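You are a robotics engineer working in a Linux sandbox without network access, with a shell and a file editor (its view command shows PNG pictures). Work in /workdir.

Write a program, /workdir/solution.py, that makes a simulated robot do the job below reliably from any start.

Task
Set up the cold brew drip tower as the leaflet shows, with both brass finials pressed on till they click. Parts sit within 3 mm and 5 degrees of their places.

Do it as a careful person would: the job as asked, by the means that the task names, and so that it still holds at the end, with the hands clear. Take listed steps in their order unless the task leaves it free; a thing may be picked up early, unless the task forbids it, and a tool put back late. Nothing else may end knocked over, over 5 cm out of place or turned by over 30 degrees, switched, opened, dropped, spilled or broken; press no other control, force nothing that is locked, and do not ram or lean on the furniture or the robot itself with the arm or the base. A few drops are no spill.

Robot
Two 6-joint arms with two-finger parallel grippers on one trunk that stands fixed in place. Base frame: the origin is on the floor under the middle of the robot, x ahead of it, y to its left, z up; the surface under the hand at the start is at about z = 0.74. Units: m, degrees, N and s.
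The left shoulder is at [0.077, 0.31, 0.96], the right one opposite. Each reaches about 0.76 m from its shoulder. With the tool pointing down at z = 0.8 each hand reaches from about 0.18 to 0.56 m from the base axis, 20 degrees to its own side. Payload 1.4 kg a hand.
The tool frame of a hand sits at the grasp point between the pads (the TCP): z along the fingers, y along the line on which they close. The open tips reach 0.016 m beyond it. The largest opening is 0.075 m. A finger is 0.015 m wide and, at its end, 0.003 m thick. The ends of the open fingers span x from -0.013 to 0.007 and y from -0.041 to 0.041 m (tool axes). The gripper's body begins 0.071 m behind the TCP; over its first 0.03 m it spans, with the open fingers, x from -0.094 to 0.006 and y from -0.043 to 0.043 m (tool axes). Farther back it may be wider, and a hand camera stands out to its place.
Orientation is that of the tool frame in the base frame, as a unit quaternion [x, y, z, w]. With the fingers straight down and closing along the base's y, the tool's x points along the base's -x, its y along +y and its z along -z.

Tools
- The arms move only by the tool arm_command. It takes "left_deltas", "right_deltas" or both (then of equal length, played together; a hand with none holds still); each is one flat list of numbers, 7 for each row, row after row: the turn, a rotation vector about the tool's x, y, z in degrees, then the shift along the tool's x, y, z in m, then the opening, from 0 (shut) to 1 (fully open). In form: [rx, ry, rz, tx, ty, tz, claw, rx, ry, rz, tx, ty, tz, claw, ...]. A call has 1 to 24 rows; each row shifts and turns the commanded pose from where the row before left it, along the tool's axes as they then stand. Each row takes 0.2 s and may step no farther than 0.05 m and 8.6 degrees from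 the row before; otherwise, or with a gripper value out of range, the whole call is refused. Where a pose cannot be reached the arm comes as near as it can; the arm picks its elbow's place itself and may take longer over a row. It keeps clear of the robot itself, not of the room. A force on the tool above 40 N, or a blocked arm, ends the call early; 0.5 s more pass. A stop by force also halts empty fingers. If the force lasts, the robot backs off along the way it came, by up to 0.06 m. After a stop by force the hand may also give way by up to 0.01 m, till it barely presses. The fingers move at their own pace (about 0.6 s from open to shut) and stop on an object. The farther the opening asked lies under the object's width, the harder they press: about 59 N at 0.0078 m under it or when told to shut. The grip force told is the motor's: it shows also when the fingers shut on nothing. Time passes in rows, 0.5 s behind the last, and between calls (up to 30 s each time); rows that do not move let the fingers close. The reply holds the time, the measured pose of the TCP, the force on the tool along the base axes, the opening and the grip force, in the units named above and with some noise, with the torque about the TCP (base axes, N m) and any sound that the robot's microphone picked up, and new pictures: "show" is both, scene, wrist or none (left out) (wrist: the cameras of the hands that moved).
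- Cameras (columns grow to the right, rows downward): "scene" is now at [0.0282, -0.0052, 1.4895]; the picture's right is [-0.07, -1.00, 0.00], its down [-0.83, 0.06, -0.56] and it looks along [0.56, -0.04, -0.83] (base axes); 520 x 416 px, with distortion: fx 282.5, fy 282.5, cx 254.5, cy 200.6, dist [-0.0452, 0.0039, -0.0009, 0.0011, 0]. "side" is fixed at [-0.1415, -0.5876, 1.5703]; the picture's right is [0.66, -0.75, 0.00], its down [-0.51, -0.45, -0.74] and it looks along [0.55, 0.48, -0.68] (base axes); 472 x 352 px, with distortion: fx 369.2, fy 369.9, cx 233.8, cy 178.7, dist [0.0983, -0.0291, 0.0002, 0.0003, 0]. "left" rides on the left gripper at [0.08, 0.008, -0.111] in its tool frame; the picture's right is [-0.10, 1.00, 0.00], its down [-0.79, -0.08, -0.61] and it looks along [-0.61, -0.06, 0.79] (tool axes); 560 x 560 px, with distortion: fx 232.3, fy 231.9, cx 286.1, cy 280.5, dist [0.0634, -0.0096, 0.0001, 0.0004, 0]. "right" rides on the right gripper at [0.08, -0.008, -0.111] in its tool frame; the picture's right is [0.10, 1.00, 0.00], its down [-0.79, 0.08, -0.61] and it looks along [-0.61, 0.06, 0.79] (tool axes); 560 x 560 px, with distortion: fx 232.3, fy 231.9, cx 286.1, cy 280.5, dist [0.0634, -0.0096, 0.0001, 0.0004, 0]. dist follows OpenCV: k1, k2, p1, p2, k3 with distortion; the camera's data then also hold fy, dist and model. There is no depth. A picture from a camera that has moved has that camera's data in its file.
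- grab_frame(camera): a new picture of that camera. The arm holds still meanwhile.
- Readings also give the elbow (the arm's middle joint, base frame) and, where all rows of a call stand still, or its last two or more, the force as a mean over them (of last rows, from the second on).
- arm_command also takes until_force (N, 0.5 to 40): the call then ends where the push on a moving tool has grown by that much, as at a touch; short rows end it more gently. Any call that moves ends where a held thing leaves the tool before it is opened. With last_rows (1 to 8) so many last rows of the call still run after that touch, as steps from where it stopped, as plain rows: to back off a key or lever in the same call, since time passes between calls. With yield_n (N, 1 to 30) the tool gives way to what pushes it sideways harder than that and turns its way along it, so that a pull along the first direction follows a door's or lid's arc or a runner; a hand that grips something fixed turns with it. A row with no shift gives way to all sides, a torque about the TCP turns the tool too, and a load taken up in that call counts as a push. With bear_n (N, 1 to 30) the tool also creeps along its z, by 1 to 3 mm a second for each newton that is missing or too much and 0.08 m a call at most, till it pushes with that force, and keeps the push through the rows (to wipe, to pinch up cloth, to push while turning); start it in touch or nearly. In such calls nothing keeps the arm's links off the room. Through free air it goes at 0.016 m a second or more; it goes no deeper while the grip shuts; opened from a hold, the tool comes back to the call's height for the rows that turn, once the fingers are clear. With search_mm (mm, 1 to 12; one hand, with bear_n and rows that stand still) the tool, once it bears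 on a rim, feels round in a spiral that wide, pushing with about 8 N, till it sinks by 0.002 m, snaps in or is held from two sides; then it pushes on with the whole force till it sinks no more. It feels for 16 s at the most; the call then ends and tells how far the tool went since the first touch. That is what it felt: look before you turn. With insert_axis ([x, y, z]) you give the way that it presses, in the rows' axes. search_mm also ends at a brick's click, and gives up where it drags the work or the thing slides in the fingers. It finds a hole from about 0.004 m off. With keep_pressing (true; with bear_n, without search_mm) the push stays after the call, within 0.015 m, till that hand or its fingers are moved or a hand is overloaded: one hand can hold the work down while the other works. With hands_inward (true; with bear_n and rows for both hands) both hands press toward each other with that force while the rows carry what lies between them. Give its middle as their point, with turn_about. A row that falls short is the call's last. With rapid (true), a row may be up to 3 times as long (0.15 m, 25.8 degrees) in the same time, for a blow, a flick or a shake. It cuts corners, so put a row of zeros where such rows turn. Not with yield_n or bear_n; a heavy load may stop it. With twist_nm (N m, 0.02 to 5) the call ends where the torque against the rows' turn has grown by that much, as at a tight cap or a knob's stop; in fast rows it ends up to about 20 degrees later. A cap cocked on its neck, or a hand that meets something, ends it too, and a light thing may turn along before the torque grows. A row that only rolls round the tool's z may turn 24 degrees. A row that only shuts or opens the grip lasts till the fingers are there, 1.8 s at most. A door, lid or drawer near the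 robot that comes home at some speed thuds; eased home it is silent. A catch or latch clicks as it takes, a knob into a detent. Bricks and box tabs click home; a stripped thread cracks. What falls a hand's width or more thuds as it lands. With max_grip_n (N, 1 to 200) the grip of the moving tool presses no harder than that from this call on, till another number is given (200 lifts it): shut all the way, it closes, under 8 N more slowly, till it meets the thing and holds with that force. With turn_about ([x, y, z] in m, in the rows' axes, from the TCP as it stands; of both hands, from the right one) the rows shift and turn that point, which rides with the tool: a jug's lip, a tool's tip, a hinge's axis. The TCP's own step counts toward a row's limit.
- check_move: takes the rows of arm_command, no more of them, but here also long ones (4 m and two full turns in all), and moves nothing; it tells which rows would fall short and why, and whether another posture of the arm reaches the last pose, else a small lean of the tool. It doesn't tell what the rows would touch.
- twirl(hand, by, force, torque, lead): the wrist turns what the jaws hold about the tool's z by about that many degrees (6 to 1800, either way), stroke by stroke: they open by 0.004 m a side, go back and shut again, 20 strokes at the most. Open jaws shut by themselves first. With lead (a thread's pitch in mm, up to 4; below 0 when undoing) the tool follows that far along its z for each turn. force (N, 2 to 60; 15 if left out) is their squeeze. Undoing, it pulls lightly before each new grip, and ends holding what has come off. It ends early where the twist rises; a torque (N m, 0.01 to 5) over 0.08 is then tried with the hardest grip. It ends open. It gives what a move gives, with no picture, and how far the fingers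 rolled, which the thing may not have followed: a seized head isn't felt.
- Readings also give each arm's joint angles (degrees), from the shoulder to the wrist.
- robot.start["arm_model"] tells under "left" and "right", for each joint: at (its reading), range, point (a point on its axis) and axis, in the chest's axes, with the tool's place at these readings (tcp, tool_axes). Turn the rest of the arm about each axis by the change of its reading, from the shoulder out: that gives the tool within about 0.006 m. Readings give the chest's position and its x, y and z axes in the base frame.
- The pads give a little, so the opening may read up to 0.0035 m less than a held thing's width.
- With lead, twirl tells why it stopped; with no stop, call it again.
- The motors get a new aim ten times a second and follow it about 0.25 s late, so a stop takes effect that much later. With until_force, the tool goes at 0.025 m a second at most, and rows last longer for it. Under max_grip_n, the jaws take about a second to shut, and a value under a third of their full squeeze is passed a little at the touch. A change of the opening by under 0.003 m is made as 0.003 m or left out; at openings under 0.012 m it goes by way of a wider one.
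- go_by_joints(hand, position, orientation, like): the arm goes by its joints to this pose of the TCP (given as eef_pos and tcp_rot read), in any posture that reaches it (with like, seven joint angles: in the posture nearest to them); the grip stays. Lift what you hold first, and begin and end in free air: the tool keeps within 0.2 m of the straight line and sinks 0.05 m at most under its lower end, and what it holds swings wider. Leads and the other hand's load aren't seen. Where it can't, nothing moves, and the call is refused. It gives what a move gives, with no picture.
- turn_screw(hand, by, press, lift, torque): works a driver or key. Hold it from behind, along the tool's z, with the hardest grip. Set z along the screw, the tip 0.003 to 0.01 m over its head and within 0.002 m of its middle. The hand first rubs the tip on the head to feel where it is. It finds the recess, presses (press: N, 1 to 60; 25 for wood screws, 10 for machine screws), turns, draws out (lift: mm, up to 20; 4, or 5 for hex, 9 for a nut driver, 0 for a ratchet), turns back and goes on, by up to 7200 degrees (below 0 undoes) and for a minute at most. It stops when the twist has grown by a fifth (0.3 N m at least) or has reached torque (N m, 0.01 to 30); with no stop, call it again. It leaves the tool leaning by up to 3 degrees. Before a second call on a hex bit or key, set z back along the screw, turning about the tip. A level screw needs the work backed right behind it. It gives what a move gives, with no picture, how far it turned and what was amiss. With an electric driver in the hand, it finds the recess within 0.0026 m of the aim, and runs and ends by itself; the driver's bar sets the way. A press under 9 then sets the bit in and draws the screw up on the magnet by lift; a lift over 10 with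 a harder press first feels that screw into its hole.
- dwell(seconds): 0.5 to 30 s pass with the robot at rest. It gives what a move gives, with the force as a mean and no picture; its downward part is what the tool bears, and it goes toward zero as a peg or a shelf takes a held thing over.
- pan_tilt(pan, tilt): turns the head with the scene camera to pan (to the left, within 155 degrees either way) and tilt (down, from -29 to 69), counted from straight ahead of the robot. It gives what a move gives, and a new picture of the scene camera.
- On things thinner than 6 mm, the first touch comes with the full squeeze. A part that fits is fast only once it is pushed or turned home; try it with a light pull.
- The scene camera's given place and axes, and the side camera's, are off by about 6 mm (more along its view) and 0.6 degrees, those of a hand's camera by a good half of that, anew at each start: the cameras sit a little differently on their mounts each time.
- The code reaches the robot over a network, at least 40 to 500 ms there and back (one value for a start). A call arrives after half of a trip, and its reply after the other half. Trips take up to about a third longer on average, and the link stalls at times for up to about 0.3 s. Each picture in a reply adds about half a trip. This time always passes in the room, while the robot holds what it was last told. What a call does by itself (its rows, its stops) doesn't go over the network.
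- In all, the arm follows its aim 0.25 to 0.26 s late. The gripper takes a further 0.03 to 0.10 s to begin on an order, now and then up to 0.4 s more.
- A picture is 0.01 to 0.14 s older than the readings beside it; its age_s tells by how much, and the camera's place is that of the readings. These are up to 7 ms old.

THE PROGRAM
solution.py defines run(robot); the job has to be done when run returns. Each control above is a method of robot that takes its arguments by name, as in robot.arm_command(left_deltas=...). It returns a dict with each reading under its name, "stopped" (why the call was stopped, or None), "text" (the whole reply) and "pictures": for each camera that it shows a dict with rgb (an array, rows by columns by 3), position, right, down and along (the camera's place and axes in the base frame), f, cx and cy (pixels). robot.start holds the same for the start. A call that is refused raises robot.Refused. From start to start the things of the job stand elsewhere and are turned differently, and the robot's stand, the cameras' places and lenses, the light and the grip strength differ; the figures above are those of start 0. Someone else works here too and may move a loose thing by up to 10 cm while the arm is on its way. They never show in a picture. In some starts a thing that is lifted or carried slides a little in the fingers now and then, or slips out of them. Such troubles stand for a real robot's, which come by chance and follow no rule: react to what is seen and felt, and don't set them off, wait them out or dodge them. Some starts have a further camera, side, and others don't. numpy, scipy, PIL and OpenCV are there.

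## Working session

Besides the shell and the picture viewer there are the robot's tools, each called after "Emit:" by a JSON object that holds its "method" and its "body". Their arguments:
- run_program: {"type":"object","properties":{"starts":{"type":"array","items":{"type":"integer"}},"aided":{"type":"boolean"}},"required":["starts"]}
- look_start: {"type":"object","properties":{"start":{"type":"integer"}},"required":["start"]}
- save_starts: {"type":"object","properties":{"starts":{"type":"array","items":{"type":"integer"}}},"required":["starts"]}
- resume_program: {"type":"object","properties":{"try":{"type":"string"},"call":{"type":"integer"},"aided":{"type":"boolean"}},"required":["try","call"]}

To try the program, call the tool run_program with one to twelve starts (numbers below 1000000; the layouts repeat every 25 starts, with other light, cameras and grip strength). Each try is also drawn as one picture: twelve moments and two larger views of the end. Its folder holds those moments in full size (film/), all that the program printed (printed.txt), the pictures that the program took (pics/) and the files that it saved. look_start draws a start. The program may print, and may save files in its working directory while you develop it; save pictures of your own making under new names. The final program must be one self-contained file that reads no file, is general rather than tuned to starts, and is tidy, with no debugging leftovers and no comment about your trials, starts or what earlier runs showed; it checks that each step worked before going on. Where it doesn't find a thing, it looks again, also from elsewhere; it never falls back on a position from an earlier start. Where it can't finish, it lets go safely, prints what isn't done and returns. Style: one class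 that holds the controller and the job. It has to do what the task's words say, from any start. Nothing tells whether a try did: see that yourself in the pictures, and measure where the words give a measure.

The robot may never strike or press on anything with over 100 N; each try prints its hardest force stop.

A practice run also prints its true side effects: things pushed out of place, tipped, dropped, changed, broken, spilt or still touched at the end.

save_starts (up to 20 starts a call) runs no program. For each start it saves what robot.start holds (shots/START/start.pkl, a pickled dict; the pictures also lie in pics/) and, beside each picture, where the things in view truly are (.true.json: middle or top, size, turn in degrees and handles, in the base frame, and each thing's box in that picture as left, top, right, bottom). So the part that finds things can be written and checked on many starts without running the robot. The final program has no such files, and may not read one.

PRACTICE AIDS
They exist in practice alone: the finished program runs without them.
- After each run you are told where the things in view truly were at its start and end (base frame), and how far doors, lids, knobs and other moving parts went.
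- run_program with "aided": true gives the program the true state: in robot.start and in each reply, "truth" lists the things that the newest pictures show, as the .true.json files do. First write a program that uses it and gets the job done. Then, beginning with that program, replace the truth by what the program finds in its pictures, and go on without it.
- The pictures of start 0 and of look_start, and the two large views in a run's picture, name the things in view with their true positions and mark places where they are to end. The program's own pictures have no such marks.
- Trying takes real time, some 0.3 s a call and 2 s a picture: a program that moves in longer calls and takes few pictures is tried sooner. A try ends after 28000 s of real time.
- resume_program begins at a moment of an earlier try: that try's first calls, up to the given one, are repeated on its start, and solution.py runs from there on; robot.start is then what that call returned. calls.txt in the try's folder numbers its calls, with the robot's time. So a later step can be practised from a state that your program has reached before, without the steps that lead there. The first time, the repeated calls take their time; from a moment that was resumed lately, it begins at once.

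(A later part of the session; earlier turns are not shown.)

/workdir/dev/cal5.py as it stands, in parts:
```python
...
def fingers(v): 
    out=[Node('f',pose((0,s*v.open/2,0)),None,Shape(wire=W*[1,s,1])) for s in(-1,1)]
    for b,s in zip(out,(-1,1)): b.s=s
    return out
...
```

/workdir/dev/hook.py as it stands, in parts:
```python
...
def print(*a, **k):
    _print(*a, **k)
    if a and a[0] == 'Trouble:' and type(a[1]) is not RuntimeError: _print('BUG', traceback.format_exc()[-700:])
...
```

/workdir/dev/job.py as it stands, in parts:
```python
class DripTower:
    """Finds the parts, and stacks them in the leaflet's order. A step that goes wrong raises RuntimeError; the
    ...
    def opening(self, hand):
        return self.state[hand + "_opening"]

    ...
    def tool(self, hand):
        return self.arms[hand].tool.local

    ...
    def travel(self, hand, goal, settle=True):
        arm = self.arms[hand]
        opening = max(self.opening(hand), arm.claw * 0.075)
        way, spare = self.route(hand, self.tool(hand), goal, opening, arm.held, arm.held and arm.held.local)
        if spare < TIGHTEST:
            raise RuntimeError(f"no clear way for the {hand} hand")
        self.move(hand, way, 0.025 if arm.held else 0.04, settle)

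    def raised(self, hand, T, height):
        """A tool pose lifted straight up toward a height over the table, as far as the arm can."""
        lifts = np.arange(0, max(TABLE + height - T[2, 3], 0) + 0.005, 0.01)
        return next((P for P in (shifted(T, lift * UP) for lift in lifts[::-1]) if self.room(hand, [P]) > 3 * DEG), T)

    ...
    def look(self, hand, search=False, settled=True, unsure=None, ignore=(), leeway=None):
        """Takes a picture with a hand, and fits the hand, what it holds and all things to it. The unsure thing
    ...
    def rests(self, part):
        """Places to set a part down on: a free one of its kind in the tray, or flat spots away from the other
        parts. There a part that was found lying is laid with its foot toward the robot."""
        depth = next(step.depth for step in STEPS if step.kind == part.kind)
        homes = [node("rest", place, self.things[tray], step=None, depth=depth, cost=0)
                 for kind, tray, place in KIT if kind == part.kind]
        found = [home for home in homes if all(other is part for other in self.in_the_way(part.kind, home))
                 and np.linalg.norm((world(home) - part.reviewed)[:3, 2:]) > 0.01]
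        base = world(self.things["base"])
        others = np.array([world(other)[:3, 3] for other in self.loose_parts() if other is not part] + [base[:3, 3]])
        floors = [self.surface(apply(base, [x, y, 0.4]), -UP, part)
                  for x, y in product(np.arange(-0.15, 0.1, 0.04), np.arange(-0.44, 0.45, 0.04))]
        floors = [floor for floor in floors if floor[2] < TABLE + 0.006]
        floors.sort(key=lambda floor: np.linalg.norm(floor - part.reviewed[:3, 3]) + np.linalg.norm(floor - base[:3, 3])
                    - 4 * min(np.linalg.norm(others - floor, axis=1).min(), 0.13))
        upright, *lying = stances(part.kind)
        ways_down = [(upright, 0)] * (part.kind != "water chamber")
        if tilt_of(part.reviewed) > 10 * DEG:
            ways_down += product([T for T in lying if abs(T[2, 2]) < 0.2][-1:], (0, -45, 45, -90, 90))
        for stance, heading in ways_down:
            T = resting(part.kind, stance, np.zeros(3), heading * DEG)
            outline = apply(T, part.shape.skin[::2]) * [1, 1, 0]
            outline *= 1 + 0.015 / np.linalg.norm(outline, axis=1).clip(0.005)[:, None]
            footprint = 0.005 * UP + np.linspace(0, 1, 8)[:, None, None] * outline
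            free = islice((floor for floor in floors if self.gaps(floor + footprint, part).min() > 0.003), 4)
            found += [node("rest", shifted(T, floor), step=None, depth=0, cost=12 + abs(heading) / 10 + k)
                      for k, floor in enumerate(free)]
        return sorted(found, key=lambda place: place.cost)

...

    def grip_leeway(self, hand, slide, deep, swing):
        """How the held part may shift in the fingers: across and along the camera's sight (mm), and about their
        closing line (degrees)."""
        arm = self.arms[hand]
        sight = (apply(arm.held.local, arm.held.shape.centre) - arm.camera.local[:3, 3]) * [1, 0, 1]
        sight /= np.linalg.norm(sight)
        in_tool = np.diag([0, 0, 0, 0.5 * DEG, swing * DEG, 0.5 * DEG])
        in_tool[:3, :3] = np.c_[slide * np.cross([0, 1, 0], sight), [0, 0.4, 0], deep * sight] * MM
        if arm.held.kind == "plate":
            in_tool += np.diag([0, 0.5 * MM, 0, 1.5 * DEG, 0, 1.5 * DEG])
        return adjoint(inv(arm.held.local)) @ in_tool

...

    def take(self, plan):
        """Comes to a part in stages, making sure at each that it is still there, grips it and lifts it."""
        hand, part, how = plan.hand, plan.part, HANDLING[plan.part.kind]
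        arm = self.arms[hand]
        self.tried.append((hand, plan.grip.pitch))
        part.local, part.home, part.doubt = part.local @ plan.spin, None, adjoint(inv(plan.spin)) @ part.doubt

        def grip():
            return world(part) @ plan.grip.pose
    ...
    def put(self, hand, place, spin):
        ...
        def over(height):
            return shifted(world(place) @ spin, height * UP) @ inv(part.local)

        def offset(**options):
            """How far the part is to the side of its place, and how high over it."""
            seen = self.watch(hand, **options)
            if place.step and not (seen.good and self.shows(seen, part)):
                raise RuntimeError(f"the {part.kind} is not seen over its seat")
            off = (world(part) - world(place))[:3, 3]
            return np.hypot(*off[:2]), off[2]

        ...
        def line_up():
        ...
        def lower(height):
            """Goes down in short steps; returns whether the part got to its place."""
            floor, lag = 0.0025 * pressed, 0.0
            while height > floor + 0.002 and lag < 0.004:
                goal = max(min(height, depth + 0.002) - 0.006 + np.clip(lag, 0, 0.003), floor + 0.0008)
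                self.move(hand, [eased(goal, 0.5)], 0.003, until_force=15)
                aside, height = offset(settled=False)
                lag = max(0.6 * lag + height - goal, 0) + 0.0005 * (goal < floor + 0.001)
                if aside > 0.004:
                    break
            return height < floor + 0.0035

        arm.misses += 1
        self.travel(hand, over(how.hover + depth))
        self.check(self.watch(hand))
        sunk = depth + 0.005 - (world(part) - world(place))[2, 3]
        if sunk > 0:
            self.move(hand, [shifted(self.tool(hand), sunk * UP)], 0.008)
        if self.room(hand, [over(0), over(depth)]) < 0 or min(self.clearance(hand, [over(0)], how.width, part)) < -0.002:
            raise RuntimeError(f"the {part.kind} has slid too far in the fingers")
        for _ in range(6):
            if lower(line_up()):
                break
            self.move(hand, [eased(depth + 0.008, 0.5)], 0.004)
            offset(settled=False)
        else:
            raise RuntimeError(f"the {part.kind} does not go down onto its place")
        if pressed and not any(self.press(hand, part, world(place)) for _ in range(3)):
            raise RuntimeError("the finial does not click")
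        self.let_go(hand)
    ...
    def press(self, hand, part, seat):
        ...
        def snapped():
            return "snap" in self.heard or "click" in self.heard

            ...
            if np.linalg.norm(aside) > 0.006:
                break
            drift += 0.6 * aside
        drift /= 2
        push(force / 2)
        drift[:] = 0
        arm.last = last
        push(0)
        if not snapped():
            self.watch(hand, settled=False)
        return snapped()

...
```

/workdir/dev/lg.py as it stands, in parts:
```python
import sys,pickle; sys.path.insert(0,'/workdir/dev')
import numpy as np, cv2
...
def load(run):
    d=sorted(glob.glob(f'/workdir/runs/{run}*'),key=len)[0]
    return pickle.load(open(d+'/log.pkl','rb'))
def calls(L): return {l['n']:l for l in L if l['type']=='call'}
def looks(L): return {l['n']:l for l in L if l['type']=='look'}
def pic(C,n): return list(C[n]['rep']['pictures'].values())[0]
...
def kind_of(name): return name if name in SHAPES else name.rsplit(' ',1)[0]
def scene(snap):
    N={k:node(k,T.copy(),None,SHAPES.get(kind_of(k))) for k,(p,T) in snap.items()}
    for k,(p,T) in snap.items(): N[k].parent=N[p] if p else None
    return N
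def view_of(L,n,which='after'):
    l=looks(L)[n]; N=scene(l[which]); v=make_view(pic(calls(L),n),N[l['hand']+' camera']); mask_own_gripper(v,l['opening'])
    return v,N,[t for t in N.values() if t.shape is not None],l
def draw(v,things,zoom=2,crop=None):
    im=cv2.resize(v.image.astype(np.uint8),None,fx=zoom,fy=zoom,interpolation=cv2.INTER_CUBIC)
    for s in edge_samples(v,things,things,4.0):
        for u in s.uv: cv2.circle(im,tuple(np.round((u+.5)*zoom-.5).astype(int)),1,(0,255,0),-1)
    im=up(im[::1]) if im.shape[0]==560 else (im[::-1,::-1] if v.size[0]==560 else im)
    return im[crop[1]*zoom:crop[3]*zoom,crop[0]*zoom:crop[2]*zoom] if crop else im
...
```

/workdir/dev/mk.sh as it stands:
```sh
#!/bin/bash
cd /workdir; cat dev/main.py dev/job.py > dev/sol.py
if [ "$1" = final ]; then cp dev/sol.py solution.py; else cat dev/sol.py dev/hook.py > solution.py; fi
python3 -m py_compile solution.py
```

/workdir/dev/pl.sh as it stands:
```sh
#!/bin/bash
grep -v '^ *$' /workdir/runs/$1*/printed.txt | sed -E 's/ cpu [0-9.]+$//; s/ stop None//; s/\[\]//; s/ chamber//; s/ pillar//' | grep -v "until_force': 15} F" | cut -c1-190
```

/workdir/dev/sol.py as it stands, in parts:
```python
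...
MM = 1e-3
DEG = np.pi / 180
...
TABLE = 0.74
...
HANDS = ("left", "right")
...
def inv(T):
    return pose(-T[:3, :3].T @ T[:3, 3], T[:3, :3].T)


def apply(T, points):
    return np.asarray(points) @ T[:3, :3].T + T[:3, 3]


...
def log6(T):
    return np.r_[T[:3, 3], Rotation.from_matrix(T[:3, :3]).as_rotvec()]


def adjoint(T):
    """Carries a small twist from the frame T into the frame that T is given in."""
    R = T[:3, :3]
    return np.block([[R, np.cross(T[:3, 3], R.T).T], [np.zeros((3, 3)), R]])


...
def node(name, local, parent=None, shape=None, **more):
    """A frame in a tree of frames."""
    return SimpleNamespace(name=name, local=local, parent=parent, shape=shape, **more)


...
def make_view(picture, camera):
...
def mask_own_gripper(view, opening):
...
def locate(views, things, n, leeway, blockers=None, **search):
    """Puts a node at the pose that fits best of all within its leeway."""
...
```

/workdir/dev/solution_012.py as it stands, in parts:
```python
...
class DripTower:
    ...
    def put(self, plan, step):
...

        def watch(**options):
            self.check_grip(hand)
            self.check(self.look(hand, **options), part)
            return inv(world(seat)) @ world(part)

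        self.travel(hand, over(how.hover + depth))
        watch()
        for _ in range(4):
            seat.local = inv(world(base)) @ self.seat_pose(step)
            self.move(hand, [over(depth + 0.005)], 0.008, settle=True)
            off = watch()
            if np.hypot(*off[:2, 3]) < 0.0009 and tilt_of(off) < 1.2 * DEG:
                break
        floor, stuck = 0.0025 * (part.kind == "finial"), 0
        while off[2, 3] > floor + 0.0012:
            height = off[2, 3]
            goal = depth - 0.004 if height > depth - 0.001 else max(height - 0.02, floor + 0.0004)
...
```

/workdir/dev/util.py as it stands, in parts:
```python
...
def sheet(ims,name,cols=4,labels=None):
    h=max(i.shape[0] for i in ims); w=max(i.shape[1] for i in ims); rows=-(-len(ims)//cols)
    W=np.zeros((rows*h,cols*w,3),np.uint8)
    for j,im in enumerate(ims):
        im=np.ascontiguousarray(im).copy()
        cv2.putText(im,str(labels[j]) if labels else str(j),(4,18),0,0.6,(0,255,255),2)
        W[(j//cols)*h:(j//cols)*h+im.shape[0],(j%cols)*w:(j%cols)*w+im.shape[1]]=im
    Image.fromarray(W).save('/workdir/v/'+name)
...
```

```bash
cd /workdir; dev/pl.sh 020_start49 | awk '/PLAN.*short/{f=1} f' | head -30 | cut -c1-170
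```

```text
PLAN #229 t371.6 short 2 left pitch 55 at 0 0 58 az -26->-51 to seat cost 1.1
 #231 look l scene 0.89 dhand -0.3 -1.2 0.2 short 2 m 0.91/185
 #233 look l scene 0.87 dhand 0.2 1.2 0.4 short 2 m 0.94/163
 #235 look l scene 0.90 dhand -0.4 0.7 0.4 short 2 m 0.95/170
  #237 t387.9 left {'max_grip_n': 200} F [0.0, 0.9, -0.1] open 22.7 grip 50.1 
 #239 look l scene 0.89 dhand 0.2 -1.1 0.2 short 2 m 0.72/106 slid -0.5 -0.1 -0.0 -0.2 -0.2 0.2
 #242 look l scene 0.74 dhand -0.2 0.3 -1.8 short 2 m 0.66/105 slid 0.1 -0.0 0.1 0.0 -0.2 -0.0 at 0.8 -74.2 176.0 tilt -0.1 -0.3 | true mid 2 -74 foot 165 tilt 0
 #244 look l scene 0.77 dhand 0.4 -0.7 0.2 short 2 m 0.64/105 slid -0.1 -0.0 -0.1 0.1 0.4 -0.1 at -0.5 -76.3 164.8 tilt 0.3 -0.2 | true mid -0 -75 foot 154 tilt 0
 #246 look l scene 0.77 dhand 0.0 0.2 0.0 short 2 m 0.63/105 slid 0.1 -0.0 0.1 0.0 -0.6 -0.0 at -0.0 -75.8 163.1 tilt -0.2 0.7 | true mid -0 -74 foot 152 tilt 1
 #248 look l scene 0.78 dhand -0.4 0.7 0.5 short 2 m 0.61/106 slid -0.0 0.0 -0.0 -0.0 0.2 0.0 at 1.0 -76.8 158.4 tilt -0.7 0.7 | true mid 2 -76 foot 147 tilt 1
 #250 look l scene 0.78 dhand -0.8 0.0 0.2 short 2 m 0.61/106 slid -0.1 0.0 -0.1 0.0 0.3 -0.0 at 0.9 -76.4 158.6 tilt -0.5 0.5 | true mid 2 -76 foot 147 tilt 1
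 #252 look l scene 0.75 dhand -0.5 -0.6 -0.6 short 2 m 0.63/106 slid 0.0 -0.0 0.0 -0.0 0.1 0.0 at -1.6 -74.2 161.3 tilt 0.4 -0.7 | true mid -0 -75 foot 149 tilt 0
 #254 look l scene 0.77 dhand 1.1 0.2 -0.1 short 2 m 0.63/105 slid 0.1 -0.0 0.1 0.0 -0.2 -0.0 at -0.3 -74.8 163.1 tilt 0.2 0.2 | true mid 1 -74 foot 152 tilt 0
 #256 look l scene 0.79 dhand 0.0 0.2 0.5 short 2 m 0.63/105 slid -0.1 0.0 -0.1 0.0 0.2 -0.0 at 0.6 -75.9 158.5 tilt -0.1 0.5 | true mid 1 -75 foot 147 tilt 1
 #258 look l scene 0.78 dhand -0.8 0.8 0.3 short 2 m 0.63/105 slid 0.1 -0.0 0.1 -0.0 -0.4 0.0 at 1.4 -77.0 158.6 tilt -0.9 1.1 | true mid 3 -76 foot 147 tilt 1
 #260 look l scene 0.75 dhand 0.6 -0.5 -1.2 short 2 m 0.63/106 slid -0.2 0.0 -0.1 -0.0 0.4 0.0 at -1.7 -73.8 161.4 tilt 0.5 -0.6 | true mid -0 -74 foot 149 tilt 0
 #262 look l scene 0.77 dhand 0.5 0.1 0.3 short 2 m 0.64/105 slid 0.1 -0.0 0.0 0.0 -0.1 -0.0 at 0.0 -74.4 163.0 tilt 0.4 -0.0 | true mid 1 -74 foot 152 tilt 0
 #264 look l scene 0.79 dhand -0.2 -0.3 0.4 short 2 m 0.62/106 slid -0.1 0.0 -0.1 0.0 0.4 0.0 at 0.5 -75.6 158.5 tilt 0.2 -0.1 | true mid 2 -76 foot 147 tilt 1
 #266 look l scene 0.77 dhand -1.1 1.5 0.6 short 2 m 0.63/105 slid 0.2 -0.0 0.2 -0.0 -0.5 0.0 at 1.7 -76.8 158.7 tilt -1.2 1.2 | true mid 3 -77 foot 147 tilt 2
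 #268 look l scene 0.77 dhand 1.5 -0.6 -0.8 short 2 m 0.63/105 slid -0.0 -0.0 -0.0 0.0 -0.0 -0.0 at -0.3 -74.5 160.8 tilt 0.2 -0.2 | true mid 1 -75 foot 150 tilt 0
 #270 look l scene 0.76 dhand 0.1 -0.4 -0.3 short 2 m 0.63/105 slid 0.0 0.0 0.0 0.0 -0.2 -0.0 at -0.2 -74.4 163.7 tilt 0.2 -0.2 | true mid -0 -74 foot 153 tilt 0
 #272 look l scene 0.79 dhand -0.5 0.5 -0.2 short 2 m 0.62/105 slid -0.0 -0.0 -0.0 -0.0 0.2 0.0 at 0.6 -75.7 158.3 tilt -0.3 0.1 | true mid 1 -76 foot 147 tilt 1
 #274 look l scene 0.78 dhand -0.6 0.6 0.9 short 2 m 0.62/105 slid -0.0 -0.0 -0.0 0.0 -0.1 -0.0 at 1.5 -76.7 158.5 tilt -0.8 0.8 | true mid 2 -78 foot 147 tilt 1
 #276 look l scene 0.74 dhand 0.4 -0.4 0.5 short 2 m 0.64/105 slid 0.1 0.0 0.0 -0.0 -0.1 0.0 at -1.1 -73.6 162.3 tilt 0.4 -0.7 | true mid -0 -75 foot 150 tilt 1
 #278 look l scene 0.75 dhand 0.2 0.4 -0.6 short 2 m 0.64/105 slid 0.1 -0.0 0.1 -0.0 -0.3 0.0 at -1.1 -74.1 162.2 tilt -0.1 0.1 | true mid -0 -75 foot 151 tilt 0
 #280 look l scene 0.74 dhand -0.0 0.3 0.6 short 2 m 0.64/105 slid -0.1 -0.0 -0.1 -0.0 0.2 0.0 at -0.2 -74.0 165.7 tilt 0.2 -0.1 | true mid 1 -75 foot 154 tilt 0
 #282 look l scene 0.75 dhand -0.2 -0.0 -0.2 short 2 m 0.64/105 slid 0.0 0.0 0.0 0.0 -0.1 -0.0 at -0.7 -74.1 163.9 tilt 0.4 -0.2 | true mid -0 -75 foot 152 tilt 0
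 #284 look l scene 0.75 dhand -0.1 0.2 -0.1 short 2 m 0.64/106 slid -0.1 0.0 -0.1 -0.0 0.2 0.0 at -0.5 -74.1 163.7 tilt 0.1 -0.4 | true mid 1 -76 foot 152 tilt 0
 #286 look l scene 0.78 dhand -0.2 0.7 -0.2 short 2 m 0.63/105 slid 0.0 -0.0 0.0 0.0 -0.1 -0.1 at 1.9 -77.2 158.6 tilt -0.8 0.8 | true mid 3 -79 foot 148 tilt 1
 #288 look l scene 0.78 dhand -0.6 0.8 -0.3 short 2 m 0.63/106 slid -0.1 0.0 -0.1 0.0 0.3 -0.0 at 2.2 -77.1 158.8 tilt -0.9 0.9 | true mid 3 -79 foot 148 tilt 2
```

```bash
cd /workdir; cat > /tmp/a.py <<'EOF'
import sys; sys.path.insert(0,'/workdir/dev')
from lg import *
ims=[]
for run,n in (('020_start32',48),('020_start49',239)):
    L=load(run); v,N,things,l=view_of(L,n); part=N[l['part']]; part.kind=kind_of(part.name); hand=l['hand']
    J=DripTower.__new__(DripTower); J.arms={hand:SimpleNamespace(held=part,camera=N[hand+' camera'])}
    ims.append(draw(v,[part],2,(160,120,400,420)))
    keep=part.local
    for lee in ((6,4,10),(12,8,25)):
        part.local=keep; r=locate([v],[part],part,J.grip_leeway(hand,*lee),things); print(run,lee,round(r.mean,2),l['match'][part.name],log6(inv(keep)@part.local)[:3]/MM)
    ims.append(draw(v,[part],2,(160,120,400,420)))
sheet(ims,'a.png',4,[0,1,2,3])
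for run in sorted(glob.glob('/workdir/runs/020*')):
    L=load(run.split('/')[-1]); M={}
    for l in looks(L).values():
        p=l['part']
        if p in l['after'] and l['after'][p][0] in HANDS: M.setdefault(p,[]).append(l['match'][p])
    print(run[-2:],' '.join(f'{p[:2]}{m[0]:.2f}/{np.median(m):.2f}' for p,m in M.items()).replace('0.','.'))
EOF
python3 /tmp/a.py
```

```text
020_start32 (6, 4, 10) 0.9 0.7039832085327209 [  1.5  -0.1 -12.5]
020_start32 (12, 8, 25) 0.9 0.7039832085327209 [  1.5  -0.1 -12.5]
020_start49 (6, 4, 10) 0.93 0.7181040478962246 [ -0.4   0.1 -11.5]
020_start49 (12, 8, 25) 0.93 0.7181040478962246 [ -0.5   0.1 -11.5]
30 ca.60/.56 lo.81/.72 lo.84/.76 pl.78/.78 gr.70/.74 fi.85/.81 sh.86/.75 sh.86/.84 pl.82/.81 fi.70/.70 fi.72/.72 wa.70/.63 li.63/.72
31 ca.76/.63 lo.93/.85 lo.84/.85 pl.91/.90 gr.79/.79 fi.90/.81 sh.93/.90 sh.94/.93 pl.93/.92 fi.82/.82 fi.87/.87 wa.78/.75 li.78/.74
32 ca.78/.70 lo.70/.69
34 ca.79/.66 lo.81/.76 lo.85/.74 pl.81/.83 gr.78/.80 fi.88/.88 sh.91/.78 sh.91/.88 pl.88/.88 fi.87/.88 fi.90/.83 wa.81/.76 li.84/.84
35 ca.63/.63 lo.82/.74 lo.84/.78 pl.78/.78 gr.67/.74 fi.86/.78 sh.89/.78 sh.89/.83 pl.84/.85 fi.79/.69 fi.74/.63 wa.61/.58 li.63/.71
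36 ca.77/.73 lo.86/.80 lo.85/.77 pl.83/.84 gr.80/.82 fi.92/.87 sh.92/.84 sh.92/.90 pl.85/.85 fi.88/.83 fi.88/.80 wa.86/.78 li.85/.84
37 ca.75/.66 lo.90/.80 lo.85/.82 pl.85/.84 gr.77/.81 fi.87/.84 sh.92/.82 sh.92/.89 pl.90/.89 fi.82/.83 fi.84/.87 wa.85/.78 li.81/.76
39 ca.81/.72 lo.83/.69 lo.79/.73 pl.77/.76 gr.78/.87 fi.90/.85 sh.87/.76 sh.88/.86 pl.83/.84 fi.87/.88 fi.93/.88 wa.81/.76 li.81/.78
43 ca.72/.70 lo.83/.76 lo.89/.76 pl.88/.85 gr.70/.78 fi.85/.86 sh.91/.83 sh.92/.90 pl.89/.89 fi.84/.83 fi.71/.83 wa.82/.76 li.73/.80
44 ca.79/.67 lo.88/.82 lo.92/.84 pl.88/.87 gr.76/.75 fi.91/.86 sh.93/.80 sh.93/.92 pl.92/.92 fi.88/.88 fi.79/.88 wa.78/.77 li.81/.74
49 ca.75/.67 lo.82/.81 lo.90/.79 pl.91/.89 gr.76/.83 fi.89/.93 sh.72/.69
66 ca.70/.67 lo.78/.66 lo.83/.71 pl.75/.76 gr.73/.79 fi.85/.85 sh.88/.73 sh.88/.83 pl.80/.81 fi.80/.67 fi.76/.76 wa.77/.74 li.74/.77
```

View /workdir/v/a.png

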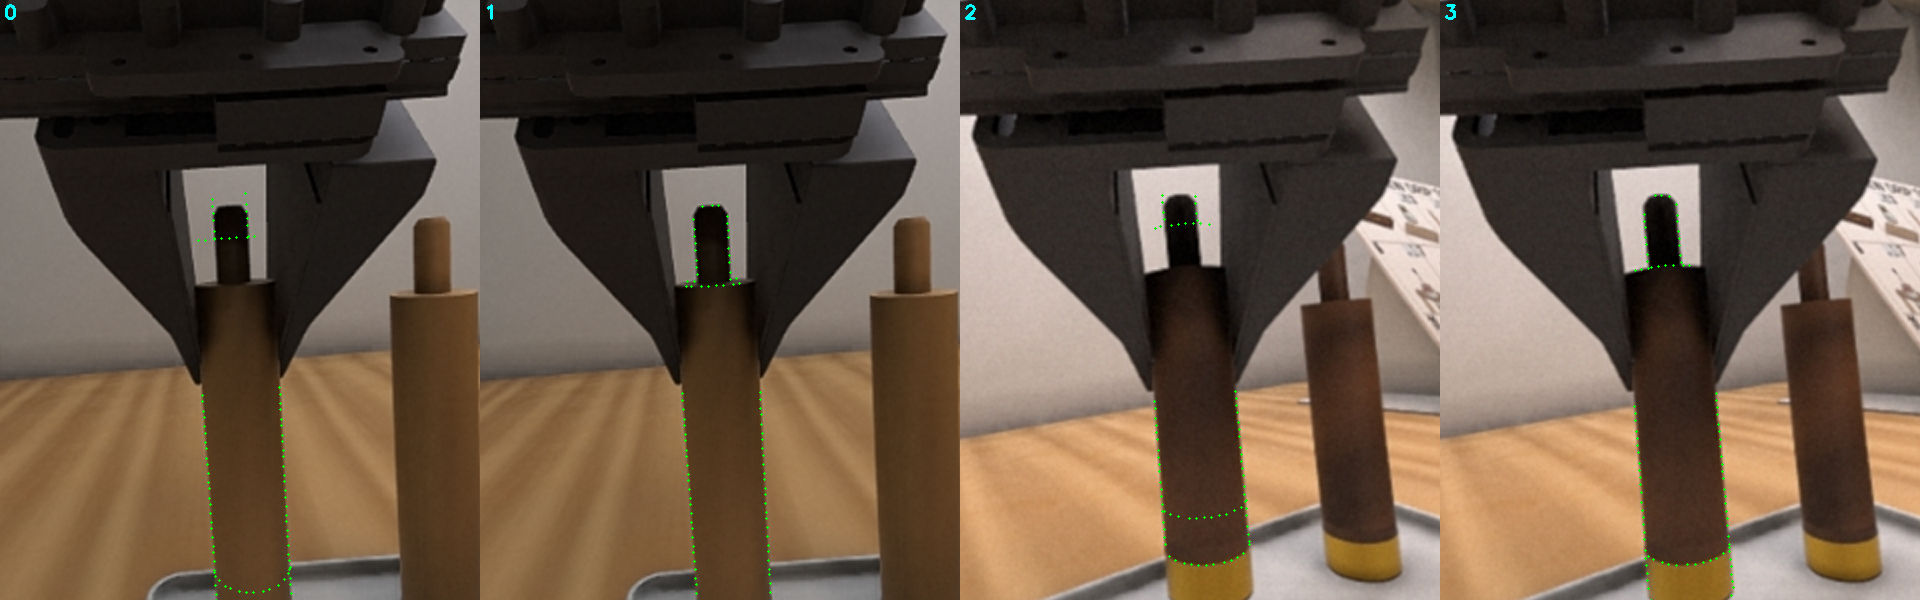

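```bash
cd /workdir; cat > dev/t_watch.py <<'EOF'
import sys,time; sys.path.insert(0,'/workdir/dev')
from lg import *
for run in sys.argv[1:]:
    L=load(run); C=calls(L); out=[]; t0=time.time(); k=0; top=0
    for n,l in looks(L).items():
        p=l['part']
        if not (p in l['after'] and l['after'][p][0] in HANDS) or n%3: continue
        N=scene(l['after']); hand=l['hand']; v=make_view(pic(C,n),N[hand+' camera']); mask_own_gripper(v,l['opening']); things=[t for t in N.values() if t.shape is not None]
        part=N[p]; part.kind=kind_of(p); J=DripTower.__new__(DripTower); J.arms={hand:SimpleNamespace(held=part,camera=N[hand+' camera'])}
        keep=part.local; k+=1
        r=locate([v],[part],part,J.grip_leeway(hand,8,5,12),things); d=np.linalg.norm(apply(part.local,part.shape.centre)-apply(keep,part.shape.centre))/MM; gain=r.mean-l['match'][p]
        if d>2 and gain>0.03: out.append(f'#{n} {p[:7]} +{gain:.2f} {d:.0f}mm')
    print(run,k,'looks %.1fs each'%((time.time()-t0)/k),out[:14],flush=True)
EOF
export OMP_NUM_THREADS=1; python3 dev/t_watch.py 020_start3{0,1,4,5,6} > /tmp/w1.txt & python3 dev/t_watch.py 020_start{37,39,43,44,66}; wait; cat /tmp/w1.txt
```

```text
020_start37 41 looks 0.2s each ['#192 filter  +0.04 10mm', '#198 filter  +0.06 11mm', '#204 filter  +0.04 10mm']
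020_start39 33 looks 0.2s each ['#204 filter  +0.05 5mm']
020_start43 34 looks 0.2s each ['#69 long pi +0.06 5mm', '#189 filter  +0.04 11mm', '#195 filter  +0.05 11mm', '#201 filter  +0.04 6mm', '#327 finial  +0.08 2mm']
020_start44 33 looks 0.2s each ['#33 carafe  +0.08 5mm', '#156 grounds +0.04 2mm', '#159 grounds +0.07 6mm', '#171 grounds +0.03 4mm', '#177 grounds +0.04 7mm', '#207 filter  +0.06 11mm', '#213 filter  +0.04 9mm']
020_start66 36 looks 0.2s each ['#57 long pi +0.14 9mm', '#63 long pi +0.08 5mm', '#195 filter  +0.04 12mm', '#201 filter  +0.03 6mm', '#327 finial  +0.07 3mm', '#333 finial  +0.05 2mm', '#339 finial  +0.04 2mm']
020_start30 32 looks 0.2s each ['#189 filter  +0.08 12mm', '#195 filter  +0.04 12mm', '#348 finial  +0.03 2mm']
020_start31 36 looks 0.2s each ['#33 carafe  +0.03 4mm', '#204 filter  +0.09 18mm']
020_start34 39 looks 0.2s each ['#30 carafe  +0.11 3mm', '#207 filter  +0.05 9mm', '#390 finial  +0.03 2mm']
020_start35 37 looks 0.2s each ['#189 filter  +0.11 17mm', '#195 filter  +0.08 12mm', '#372 finial  +0.11 3mm', '#378 finial  +0.10 3mm', '#405 water c +0.20 9mm', '#408 water c +0.07 4mm']
020_start36 33 looks 0.2s each ['#189 filter  +0.04 9mm', '#195 filter  +0.05 9mm', '#201 filter  +0.06 5mm', '#354 finial  +0.07 2mm']
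```

```bash
cd /workdir; python3 - <<'EOF'
s=open('dev/job.py').read()
a=s.index('    def grip_leeway(self'); b=s.index('    def take(self')
s=s[:a]+'''    def grip_leeway(self, hand, slide, deep, swing, sink=0):
        """How the held part may shift in the fingers: across and along the camera's sight (mm), about their
        closing line (degrees), and straight down (mm)."""
        arm = self.arms[hand]
        sight = (apply(arm.held.local, arm.held.shape.centre) - arm.camera.local[:3, 3]) * [1, 0, 1]
        sight /= np.linalg.norm(sight)
        in_tool = np.diag([0, 0, 0, 0.5 * DEG, swing * DEG, 0.5 * DEG])
        in_tool[:3, :3] = np.c_[slide * np.cross([0, 1, 0], sight), [0, 0.4, 0], deep * sight] * MM
        if arm.held.kind == "plate":
            in_tool += np.diag([0, 0.5 * MM, 0, 1.5 * DEG, 0, 1.5 * DEG])
        down = np.r_[self.tool(hand)[2, :3] * [1, 0, 1] * sink * MM, 0, 0, 0]
        return adjoint(inv(arm.held.local)) @ np.linalg.cholesky(in_tool @ in_tool.T + np.outer(down, down))

    def watch(self, hand, **options):
        """Looks with a hand that holds a part, and follows the part if it has slid in the fingers. A slide
        along the part's own length hardly spoils the match, so that is always looked for."""
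        part = self.arms[hand].held
        if self.opening(hand) < 0.004:
            raise RuntimeError(f"the {part.kind} has left the fingers")
        seen = self.look(hand, **options)
        for leeway, share in (((1, 0.3, 2, 10), np.inf), ((6, 4, 10), 0.85), ((12, 8, 25), 0.7)):
            if seen.match[part.name] < share * part.match:
                kept = part.local
                found = locate([seen.view], [part], part, self.grip_leeway(hand, *leeway), list(self.things.values()))
                if found.mean > seen.match[part.name] + 0.08:
                    part.home = part.local
                    seen = self.look(hand, **options)
                else:
                    part.local = kept
        part.match = max(seen.match[part.name], 0.6)
        return seen

'''+s[b:]
open('dev/job.py','w').write(s)
t=open('dev/t_watch.py').read()
t=t.replace("camera=N[hand+' camera'])}","camera=N[hand+' camera'],tool=N[hand])}").replace("8,5,12","1,0.3,2,10").replace(" or n%3","").replace("gain>0.03","gain>0.04")
open('dev/t_watch.py','w').write(t)
EOF
dev/mk.sh; export OMP_NUM_THREADS=1; python3 dev/t_watch.py 020_start3{0,1,4,5,6,2} > /tmp/w1.txt & python3 dev/t_watch.py 020_start{37,39,43,44,66,49}; wait; cat /tmp/w1.txt
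```

```text
020_start37 116 looks 0.2s each []
020_start39 108 looks 0.2s each ['#222 filter  +0.11 26mm']
020_start43 106 looks 0.2s each ['#257 short p +0.39 21mm']
020_start44 105 looks 0.2s each []
020_start66 108 looks 0.2s each []
020_start49 234 looks 0.2s each ['#239 short p +0.21 12mm', '#242 short p +0.18 11mm', '#244 short p +0.19 12mm', '#246 short p +0.21 11mm', '#248 short p +0.21 12mm', '#250 short p +0.22 12mm', '#252 short p +0.18 12mm', '#254 short p +0.20 11mm', '#256 short p +0.23 12mm', '#258 short p +0.21 11mm', '#260 short p +0.19 12mm', '#262 short p +0.19 12mm', '#264 short p +0.23 12mm', '#266 short p +0.22 11mm']
020_start30 100 looks 0.2s each ['#29 carafe  +0.09 4mm']
020_start31 107 looks 0.2s each []
020_start34 112 looks 0.2s each ['#25 carafe  +0.34 6mm', '#30 carafe  +0.10 3mm']
020_start35 106 looks 0.2s each ['#29 carafe  +0.09 5mm', '#405 water c +0.27 6mm', '#408 water c +0.06 3mm', '#410 water c +0.05 2mm']
020_start36 100 looks 0.2s each []
020_start32 190 looks 0.2s each ['#29 carafe  +0.08 4mm', '#48 long pi +0.20 13mm', '#51 long pi +0.15 12mm', '#53 long pi +0.17 11mm', '#55 long pi +0.15 12mm', '#57 long pi +0.15 11mm', '#59 long pi +0.17 11mm', '#61 long pi +0.17 11mm', '#63 long pi +0.18 11mm', '#65 long pi +0.16 11mm', '#67 long pi +0.17 12mm', '#69 long pi +0.14 11mm', '#71 long pi +0.18 10mm', '#73 long pi +0.15 11mm']
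```

```bash
cd /workdir; dev/pl.sh 020_start37 | awk '/PLAN.*filter/{f=1} /PLAN.*short/{f=0} f' | sed -E 's/scene [0-9.]+ //; s/filter 8 //' | cut -c1-150 | tail -21
```

```text
 #181 look r dhand -0.5 0.3 -0.5 m 0.87/116 slid -0.4 -0.0 0.2 0.3 -0.4 -0.2
 #184 look r dhand -0.6 0.6 -0.7 m 0.87/116 slid -0.1 0.2 -0.1 0.1 0.2 -0.1 at -3.8 -1.3 198.9 tilt 0.3 0.7 | true mid -3 -1 foot 198 tilt 1
 #186 look r dhand -0.0 -0.3 -0.1 m 0.89/116 slid 0.0 -0.1 0.0 -0.0 -0.0 0.0 at 0.8 -1.0 185.6 tilt -0.0 -0.0 | true mid 2 -1 foot 185 tilt 0
 #188 look r dhand 0.4 -0.0 0.0 m 0.84/62 slid 0.1 0.0 0.0 -0.1 -0.7 0.1 at 1.8 0.5 176.5 tilt -0.6 -0.5 | true mid 2 0 foot 176 tilt 0
 #190 look r dhand 0.0 0.1 0.4 m 0.83/60 slid -0.0 0.0 -0.0 0.0 0.0 -0.0 at 1.8 0.1 174.1 tilt -0.5 -0.4 | true mid 2 0 foot 174 tilt 0
 #192 look r dhand -0.4 0.2 -0.5 m 0.83/54 slid 0.0 0.0 -0.0 0.1 0.0 -0.1 at -0.5 -1.6 167.8 tilt -0.2 -0.1 | true mid 0 -2 foot 167 tilt 1
 #194 look r dhand 0.6 -0.3 0.4 m 0.83/52 slid -0.0 -0.0 -0.0 -0.0 0.0 0.0 at 0.6 0.1 165.5 tilt -0.1 -0.3 | true mid 1 0 foot 165 tilt 1
 #196 look r dhand -0.3 -0.0 -0.4 m 0.83/50 slid -0.0 -0.0 -0.0 0.0 -0.0 -0.0 at 0.4 -0.1 162.1 tilt -0.0 -0.2 | true mid 1 0 foot 162 tilt 1
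 #198 look r dhand -0.1 0.5 -0.1 m 0.83/44 slid -0.0 -0.1 -0.0 -0.1 0.1 0.1 at -0.3 -0.9 156.4 tilt 0.1 -0.0 | true mid 0 -1 foot 156 tilt 1
 #200 look r dhand -0.1 0.3 0.8 m 0.84/42 slid -0.0 0.0 -0.0 0.1 -0.0 -0.1 at 1.0 -0.4 152.9 tilt -0.1 0.1 | true mid 1 0 foot 152 tilt 1
 #202 look r dhand 0.2 -0.9 0.0 m 0.85/40 slid -0.0 0.0 -0.0 -0.0 0.0 0.0 at 0.2 -0.8 150.7 tilt 0.0 0.2 | true mid 1 -1 foot 150 tilt 1
 #204 look r dhand -0.2 0.2 0.3 m 0.79/35 slid 0.0 0.0 0.0 -0.1 0.0 0.1 at 0.1 -0.6 145.7 tilt 0.0 0.1 | true mid 1 -1 foot 145 tilt 1
 #206 look r dhand -0.1 0.5 -0.4 m 0.81/30 slid 0.0 -0.1 -0.0 0.1 0.0 -0.0 at 0.4 -0.7 140.0 tilt 0.0 0.2 | true mid 1 -1 foot 139 tilt 1
 #208 look r dhand -0.1 0.3 -0.5 m 0.83/22 slid 0.0 0.0 0.0 -0.0 0.0 0.0 at 0.1 -0.6 133.0 tilt 0.0 0.1 | true mid 1 -1 foot 132 tilt 1
 #210 look r dhand -0.3 0.2 0.2 m 0.85/17 slid -0.0 -0.0 -0.0 0.0 0.0 -0.0 at -0.2 -0.8 127.3 tilt -0.1 -0.0 | true mid 0 -1 foot 127 tilt 1
 #212 look r dhand -0.1 0.2 0.7 m 0.86/18 slid 0.0 0.1 0.0 -0.0 -0.0 0.0 at -0.1 -0.6 126.5 tilt -0.2 -0.1 | true mid 0 -1 foot 126 tilt 1
  #213 t297.3 right {'max_grip_n': 6} F [-1.2, -0.9, -1.0] open 14.1 grip 8.5 
  #214 t298.5 right {} F [-3.3, -1.2, -0.2] open 18.1 grip 0.1 
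  #215 t299.8 right {} F [-0.9, -0.6, 0.1] open 35.9 grip 0.1 
 #217 look r dhand 0.8 -1.1 -1.1 m 0.94/26 at -0.2 -0.8 125.0 tilt -0.0 -0.0 | true mid 0 -1 foot 125 tilt 0
REVIEW #217 lost 
```

```bash
cd /workdir; python3 - <<'EOF'
s=open('dev/job.py').read()
s=s.replace('''    def watch(self, hand, **options):
        """Looks with a hand that holds a part, and follows the part if it has slid in the fingers. A slide
        along the part's own length hardly spoils the match, so that is always looked for."""''','''    def watch(self, hand, aloft=True, **options):
        """Looks with a hand that holds a part, and follows the part if it has slid in the fingers. A slide
        along its own length hardly spoils the match, so that is always looked for while all of it is in sight."""''')
s=s.replace("(((1, 0.3, 2, 10), np.inf), ((6, 4, 10), 0.85)","(((1, 0.3, 2, 10), 2 if aloft else 0.85), ((6, 4, 10), 0.85)")
s=s.replace("                aside, height = offset(settled=False)\n","                aside, height = offset(aloft=False, settled=False)\n")
s=s.replace("""        if not snapped():
            self.watch(hand, settled=False)""","""        if not snapped():
            self.watch(hand, aloft=False, settled=False)""")
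s=s.replace("""        for _ in range(6):
            if lower(line_up()):""","""        for _ in range(4):
            if lower(line_up()) or not depth:""")
s=s.replace("""        homes = [node("rest", place, self.things[tray], step=None, depth=depth, cost=0)""","""        balky = any(arm.held is part and arm.misses >= 2 for arm in self.arms.values())
        homes = [node("rest", place, self.things[tray], step=None, depth=depth, cost=40 * balky)""")
s=s.replace('''Places to set a part down on: a free one of its kind in the tray, or flat spots away from the other
        parts. There a part that was found lying is laid with its foot toward the robot."""''','''Places to set a part down on: a free one of its kind in the tray, unless it would not go into its seat,
        or flat spots away from the other parts. One that was found lying is laid with its foot toward the robot."""''')
open('dev/job.py','w').write(s)
EOF
dev/mk.sh; dev/pl.sh 020_start34 | awk '/PLAN #31[0-9].*finial/{f=1} /FOUND/{f=0} f' | cut -c1-220; dev/pl.sh 020_start43 | grep -A8 '#254 ' | cut -c1-170; python3 - <<'EOF'
import sys; sys.path.insert(0,'/workdir/dev')
from lg import *
for run,n in (('020_start34',325),('020_start49',174)):
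    C=calls(load(run)); c=C[n]; print(run,np.reshape(c['kw']['right_deltas'],(-1,7))[:,3:6].sum(0)/MM,len(c['kw']['right_deltas'])//7, c['rep']['right_eef_pos'],C[n-2]['rep']['right_eef_pos']); print([l for l in c['rep']['text'].split('\n') if not l.startswith('left')])
EOF
```

```text
PLAN #314 t494.0 finial 12 right pitch 45 at 0 0 13 az -20->30 to seat cost 6.0
 #316 look r scene 0.87 dhand 0.5 -0.1 -0.5 finial 12 m 0.84/39
 #318 look r scene 0.90 dhand 1.4 0.9 -0.2 finial 12 m 0.90/39
 #320 look r scene 0.89 dhand 0.9 0.5 -0.3 finial 12 m 0.85/43
  #322 t510.5 right {'max_grip_n': 200} F [0.1, 0.4, 0.8] open 20.9 grip 52.0 
 #324 look r scene 0.90 dhand -0.4 1.0 -0.2 finial 12 m 0.87/20 slid 0.1 0.1 0.3 -0.0 0.2 -0.0
  #325 t515.3 right {} F [-0.8, 0.7, 0.9] open 0.0 grip 39.6 stop stopped in row 6 (right hand): the held thing left the tool; the commanded pose is now the 
Trouble: the right arm was stopped: stopped in row 6 (right hand): the held thing left the tool; the commanded pose is now the measured one
REVIEW #326 lost ['finial 12']
 #330 look r scene 0.84 dhand 0.5 0.3 -0.8 finial 12 m 0.00/0
 #332 look r scene 0.88 dhand -0.0 -0.3 0.5 finial 12 m 0.00/0
  search 32 candidates worth 0.66 mean 0.86 cpu 1 378 -419 744
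 #254 look l scene 0.77 dhand 0.1 -0.5 -0.5 short 3 m 0.92/107 slid -0.1 -0.0 0.3 -0.1 0.5 0.1
 #257 look l scene 0.58 dhand -1.6 1.8 0.3 short 3 m 0.48/117 slid 3.8 0.1 2.7 0.0 -0.3 0.0 at -4.5 80.2 172.9 tilt -0.7 -0.8 | true mid -2 78 foot 151 tilt 1
 #258 look l scene 0.60 dhand -1.2 0.2 0.1 short 3 m 0.87/148 slid 0.0 0.0 -0.0 0.0 -0.0 -0.0 at -4.1 79.5 151.7 tilt -1.0 -0.7 | true mid -3 79 foot 151 tilt 1
 #261 look l scene 0.79 dhand 2.9 0.0 -0.6 short 3 m 0.91/148 slid -0.1 -0.0 0.2 -0.0 0.4 0.0 at 2.0 73.7 165.6 tilt 1.1 0.3 | true mid 2 75 foot 165 tilt 1
 #263 look l scene 0.79 dhand 0.7 -0.2 -0.8 short 3 m 0.90/148 slid 0.0 0.0 -0.0 0.0 -0.1 -0.0 at -0.7 75.1 160.7 tilt 0.6 -0.1 | true mid -1 75 foot 161 tilt 0
 #265 look l scene 0.79 dhand 0.1 -0.1 -0.3 short 3 m 0.91/148 slid 0.1 0.0 -0.1 0.0 -0.3 -0.0 at 0.1 74.4 155.3 tilt 0.2 0.3 | true mid -1 75 foot 155 tilt 0
 #267 look l scene 0.79 dhand 0.1 0.0 0.5 short 3 m 0.88/148 slid 0.0 0.0 -0.1 0.0 -0.1 -0.0 at -0.3 74.3 148.7 tilt 0.1 0.3 | true mid -1 75 foot 149 tilt 0
  #268 t483.3 left {'max_grip_n': 6} F [-0.9, 1.0, -2.4] open 23.2 grip 9.2 
  #269 t484.9 left {} F [3.6, -2.5, -0.1] open 27.2 grip 0.1 
020_start34 [-125.1  264.2 -210.9] 24 [0.3623, -0.4229, 0.8267] [0.3672, -0.4253, 0.7859]
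['clock: 515.3', 'right_eef_pos: [0.3623, -0.4229, 0.8267]', 'right_tcp_rot: [0.183, 0.904, -0.052, 0.382]', 'right_force: [-0.8, 0.7, 0.9]', 'right_wrist_torque: [-0.01, -0.05, -0.01]', 'right_opening: 0.0', 'right_grip_force: 39.6', 'right_joint angles: [-23.8, 2.0, 0.0, 153.3, -20.6, 86.7, 0.4]', 'right_elbow: [0.087, -0.3122, 1.224]', "right joints allow a turn about the tool's z of: [120.0, -120.0]", 'chest position: [0.0001, -0.0, 0.96]', 'chest axes: [[1.0, 0.0, 0.0], [0.0, 1.0, 0.0], [0.0, 0.0, 1.0]]', 'head pan, tilt: [0.1, 54.9]', 'stopped in row 6 (right hand): the held thing left the tool; the commanded pose is now the measured one']
020_start49 [-148.3  257.6 -108.7] 24 [0.4384, -0.3898, 0.9697] [0.4381, -0.3901, 0.8521]
['clock: 295.8', 'right_eef_pos: [0.4384, -0.3898, 0.9697]', 'right_tcp_rot: [0.117, 0.925, -0.053, 0.357]', 'right_force: [1.7, 0.2, 0.7]', 'right_wrist_torque: [-0.01, 0.02, 0.0]', 'right_opening: 0.0', 'right_grip_force: 38.6', 'right_joint angles: [-12.6, -1.8, 0.0, 116.3, 23.1, 92.0, 1.0]', 'right_elbow: [0.0722, -0.303, 1.224]', "right joints allow a turn about the tool's z of: [120.0, -120.0]", 'chest position: [-0.0001, -0.0, 0.9598]', 'chest axes: [[1.0, 0.0, 0.0], [0.0, 1.0, 0.0], [0.0, 0.0, 1.0]]', 'head pan, tilt: [0.0, 55.1]', 'stopped in row 6 (right hand): the held thing left the tool; the commanded pose is now the measured one']
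```

```bash
cd /workdir; python3 - <<'EOF'
s=open('dev/job.py').read()
s=s.replace("""        self.travel(hand, over(how.hover + depth))
""","""        lowest = over(how.hover + depth)
        self.travel(hand, self.raised(hand, lowest, lowest[2, 3] - TABLE + 0.02))
""")
open('dev/job.py','w').write(s)
EOF
cat > dev/sabotage.py <<'EOF'
import numpy as np
rng = np.random.default_rng(int(abs(start['left_eef_pos'][0]) * 1e4) + int(abs(start['right_eef_pos'][1]) * 1e5))
kinds = ['long pillar', 'short pillar'] + list(rng.permutation(['plate', 'filter', 'finial', 'water chamber', 'lid', 'carafe', 'grounds chamber'])[:3])
items = [dict(kind=str(k), by=(int(rng.normal() * 4), int(rng.normal() * 4), int(rng.uniform(30, 100))), turn=(int(rng.normal() * 4), int(rng.normal() * 4), 0)) for k in kinds]
EOF
dev/mk.sh
```

```text
(no output)
```

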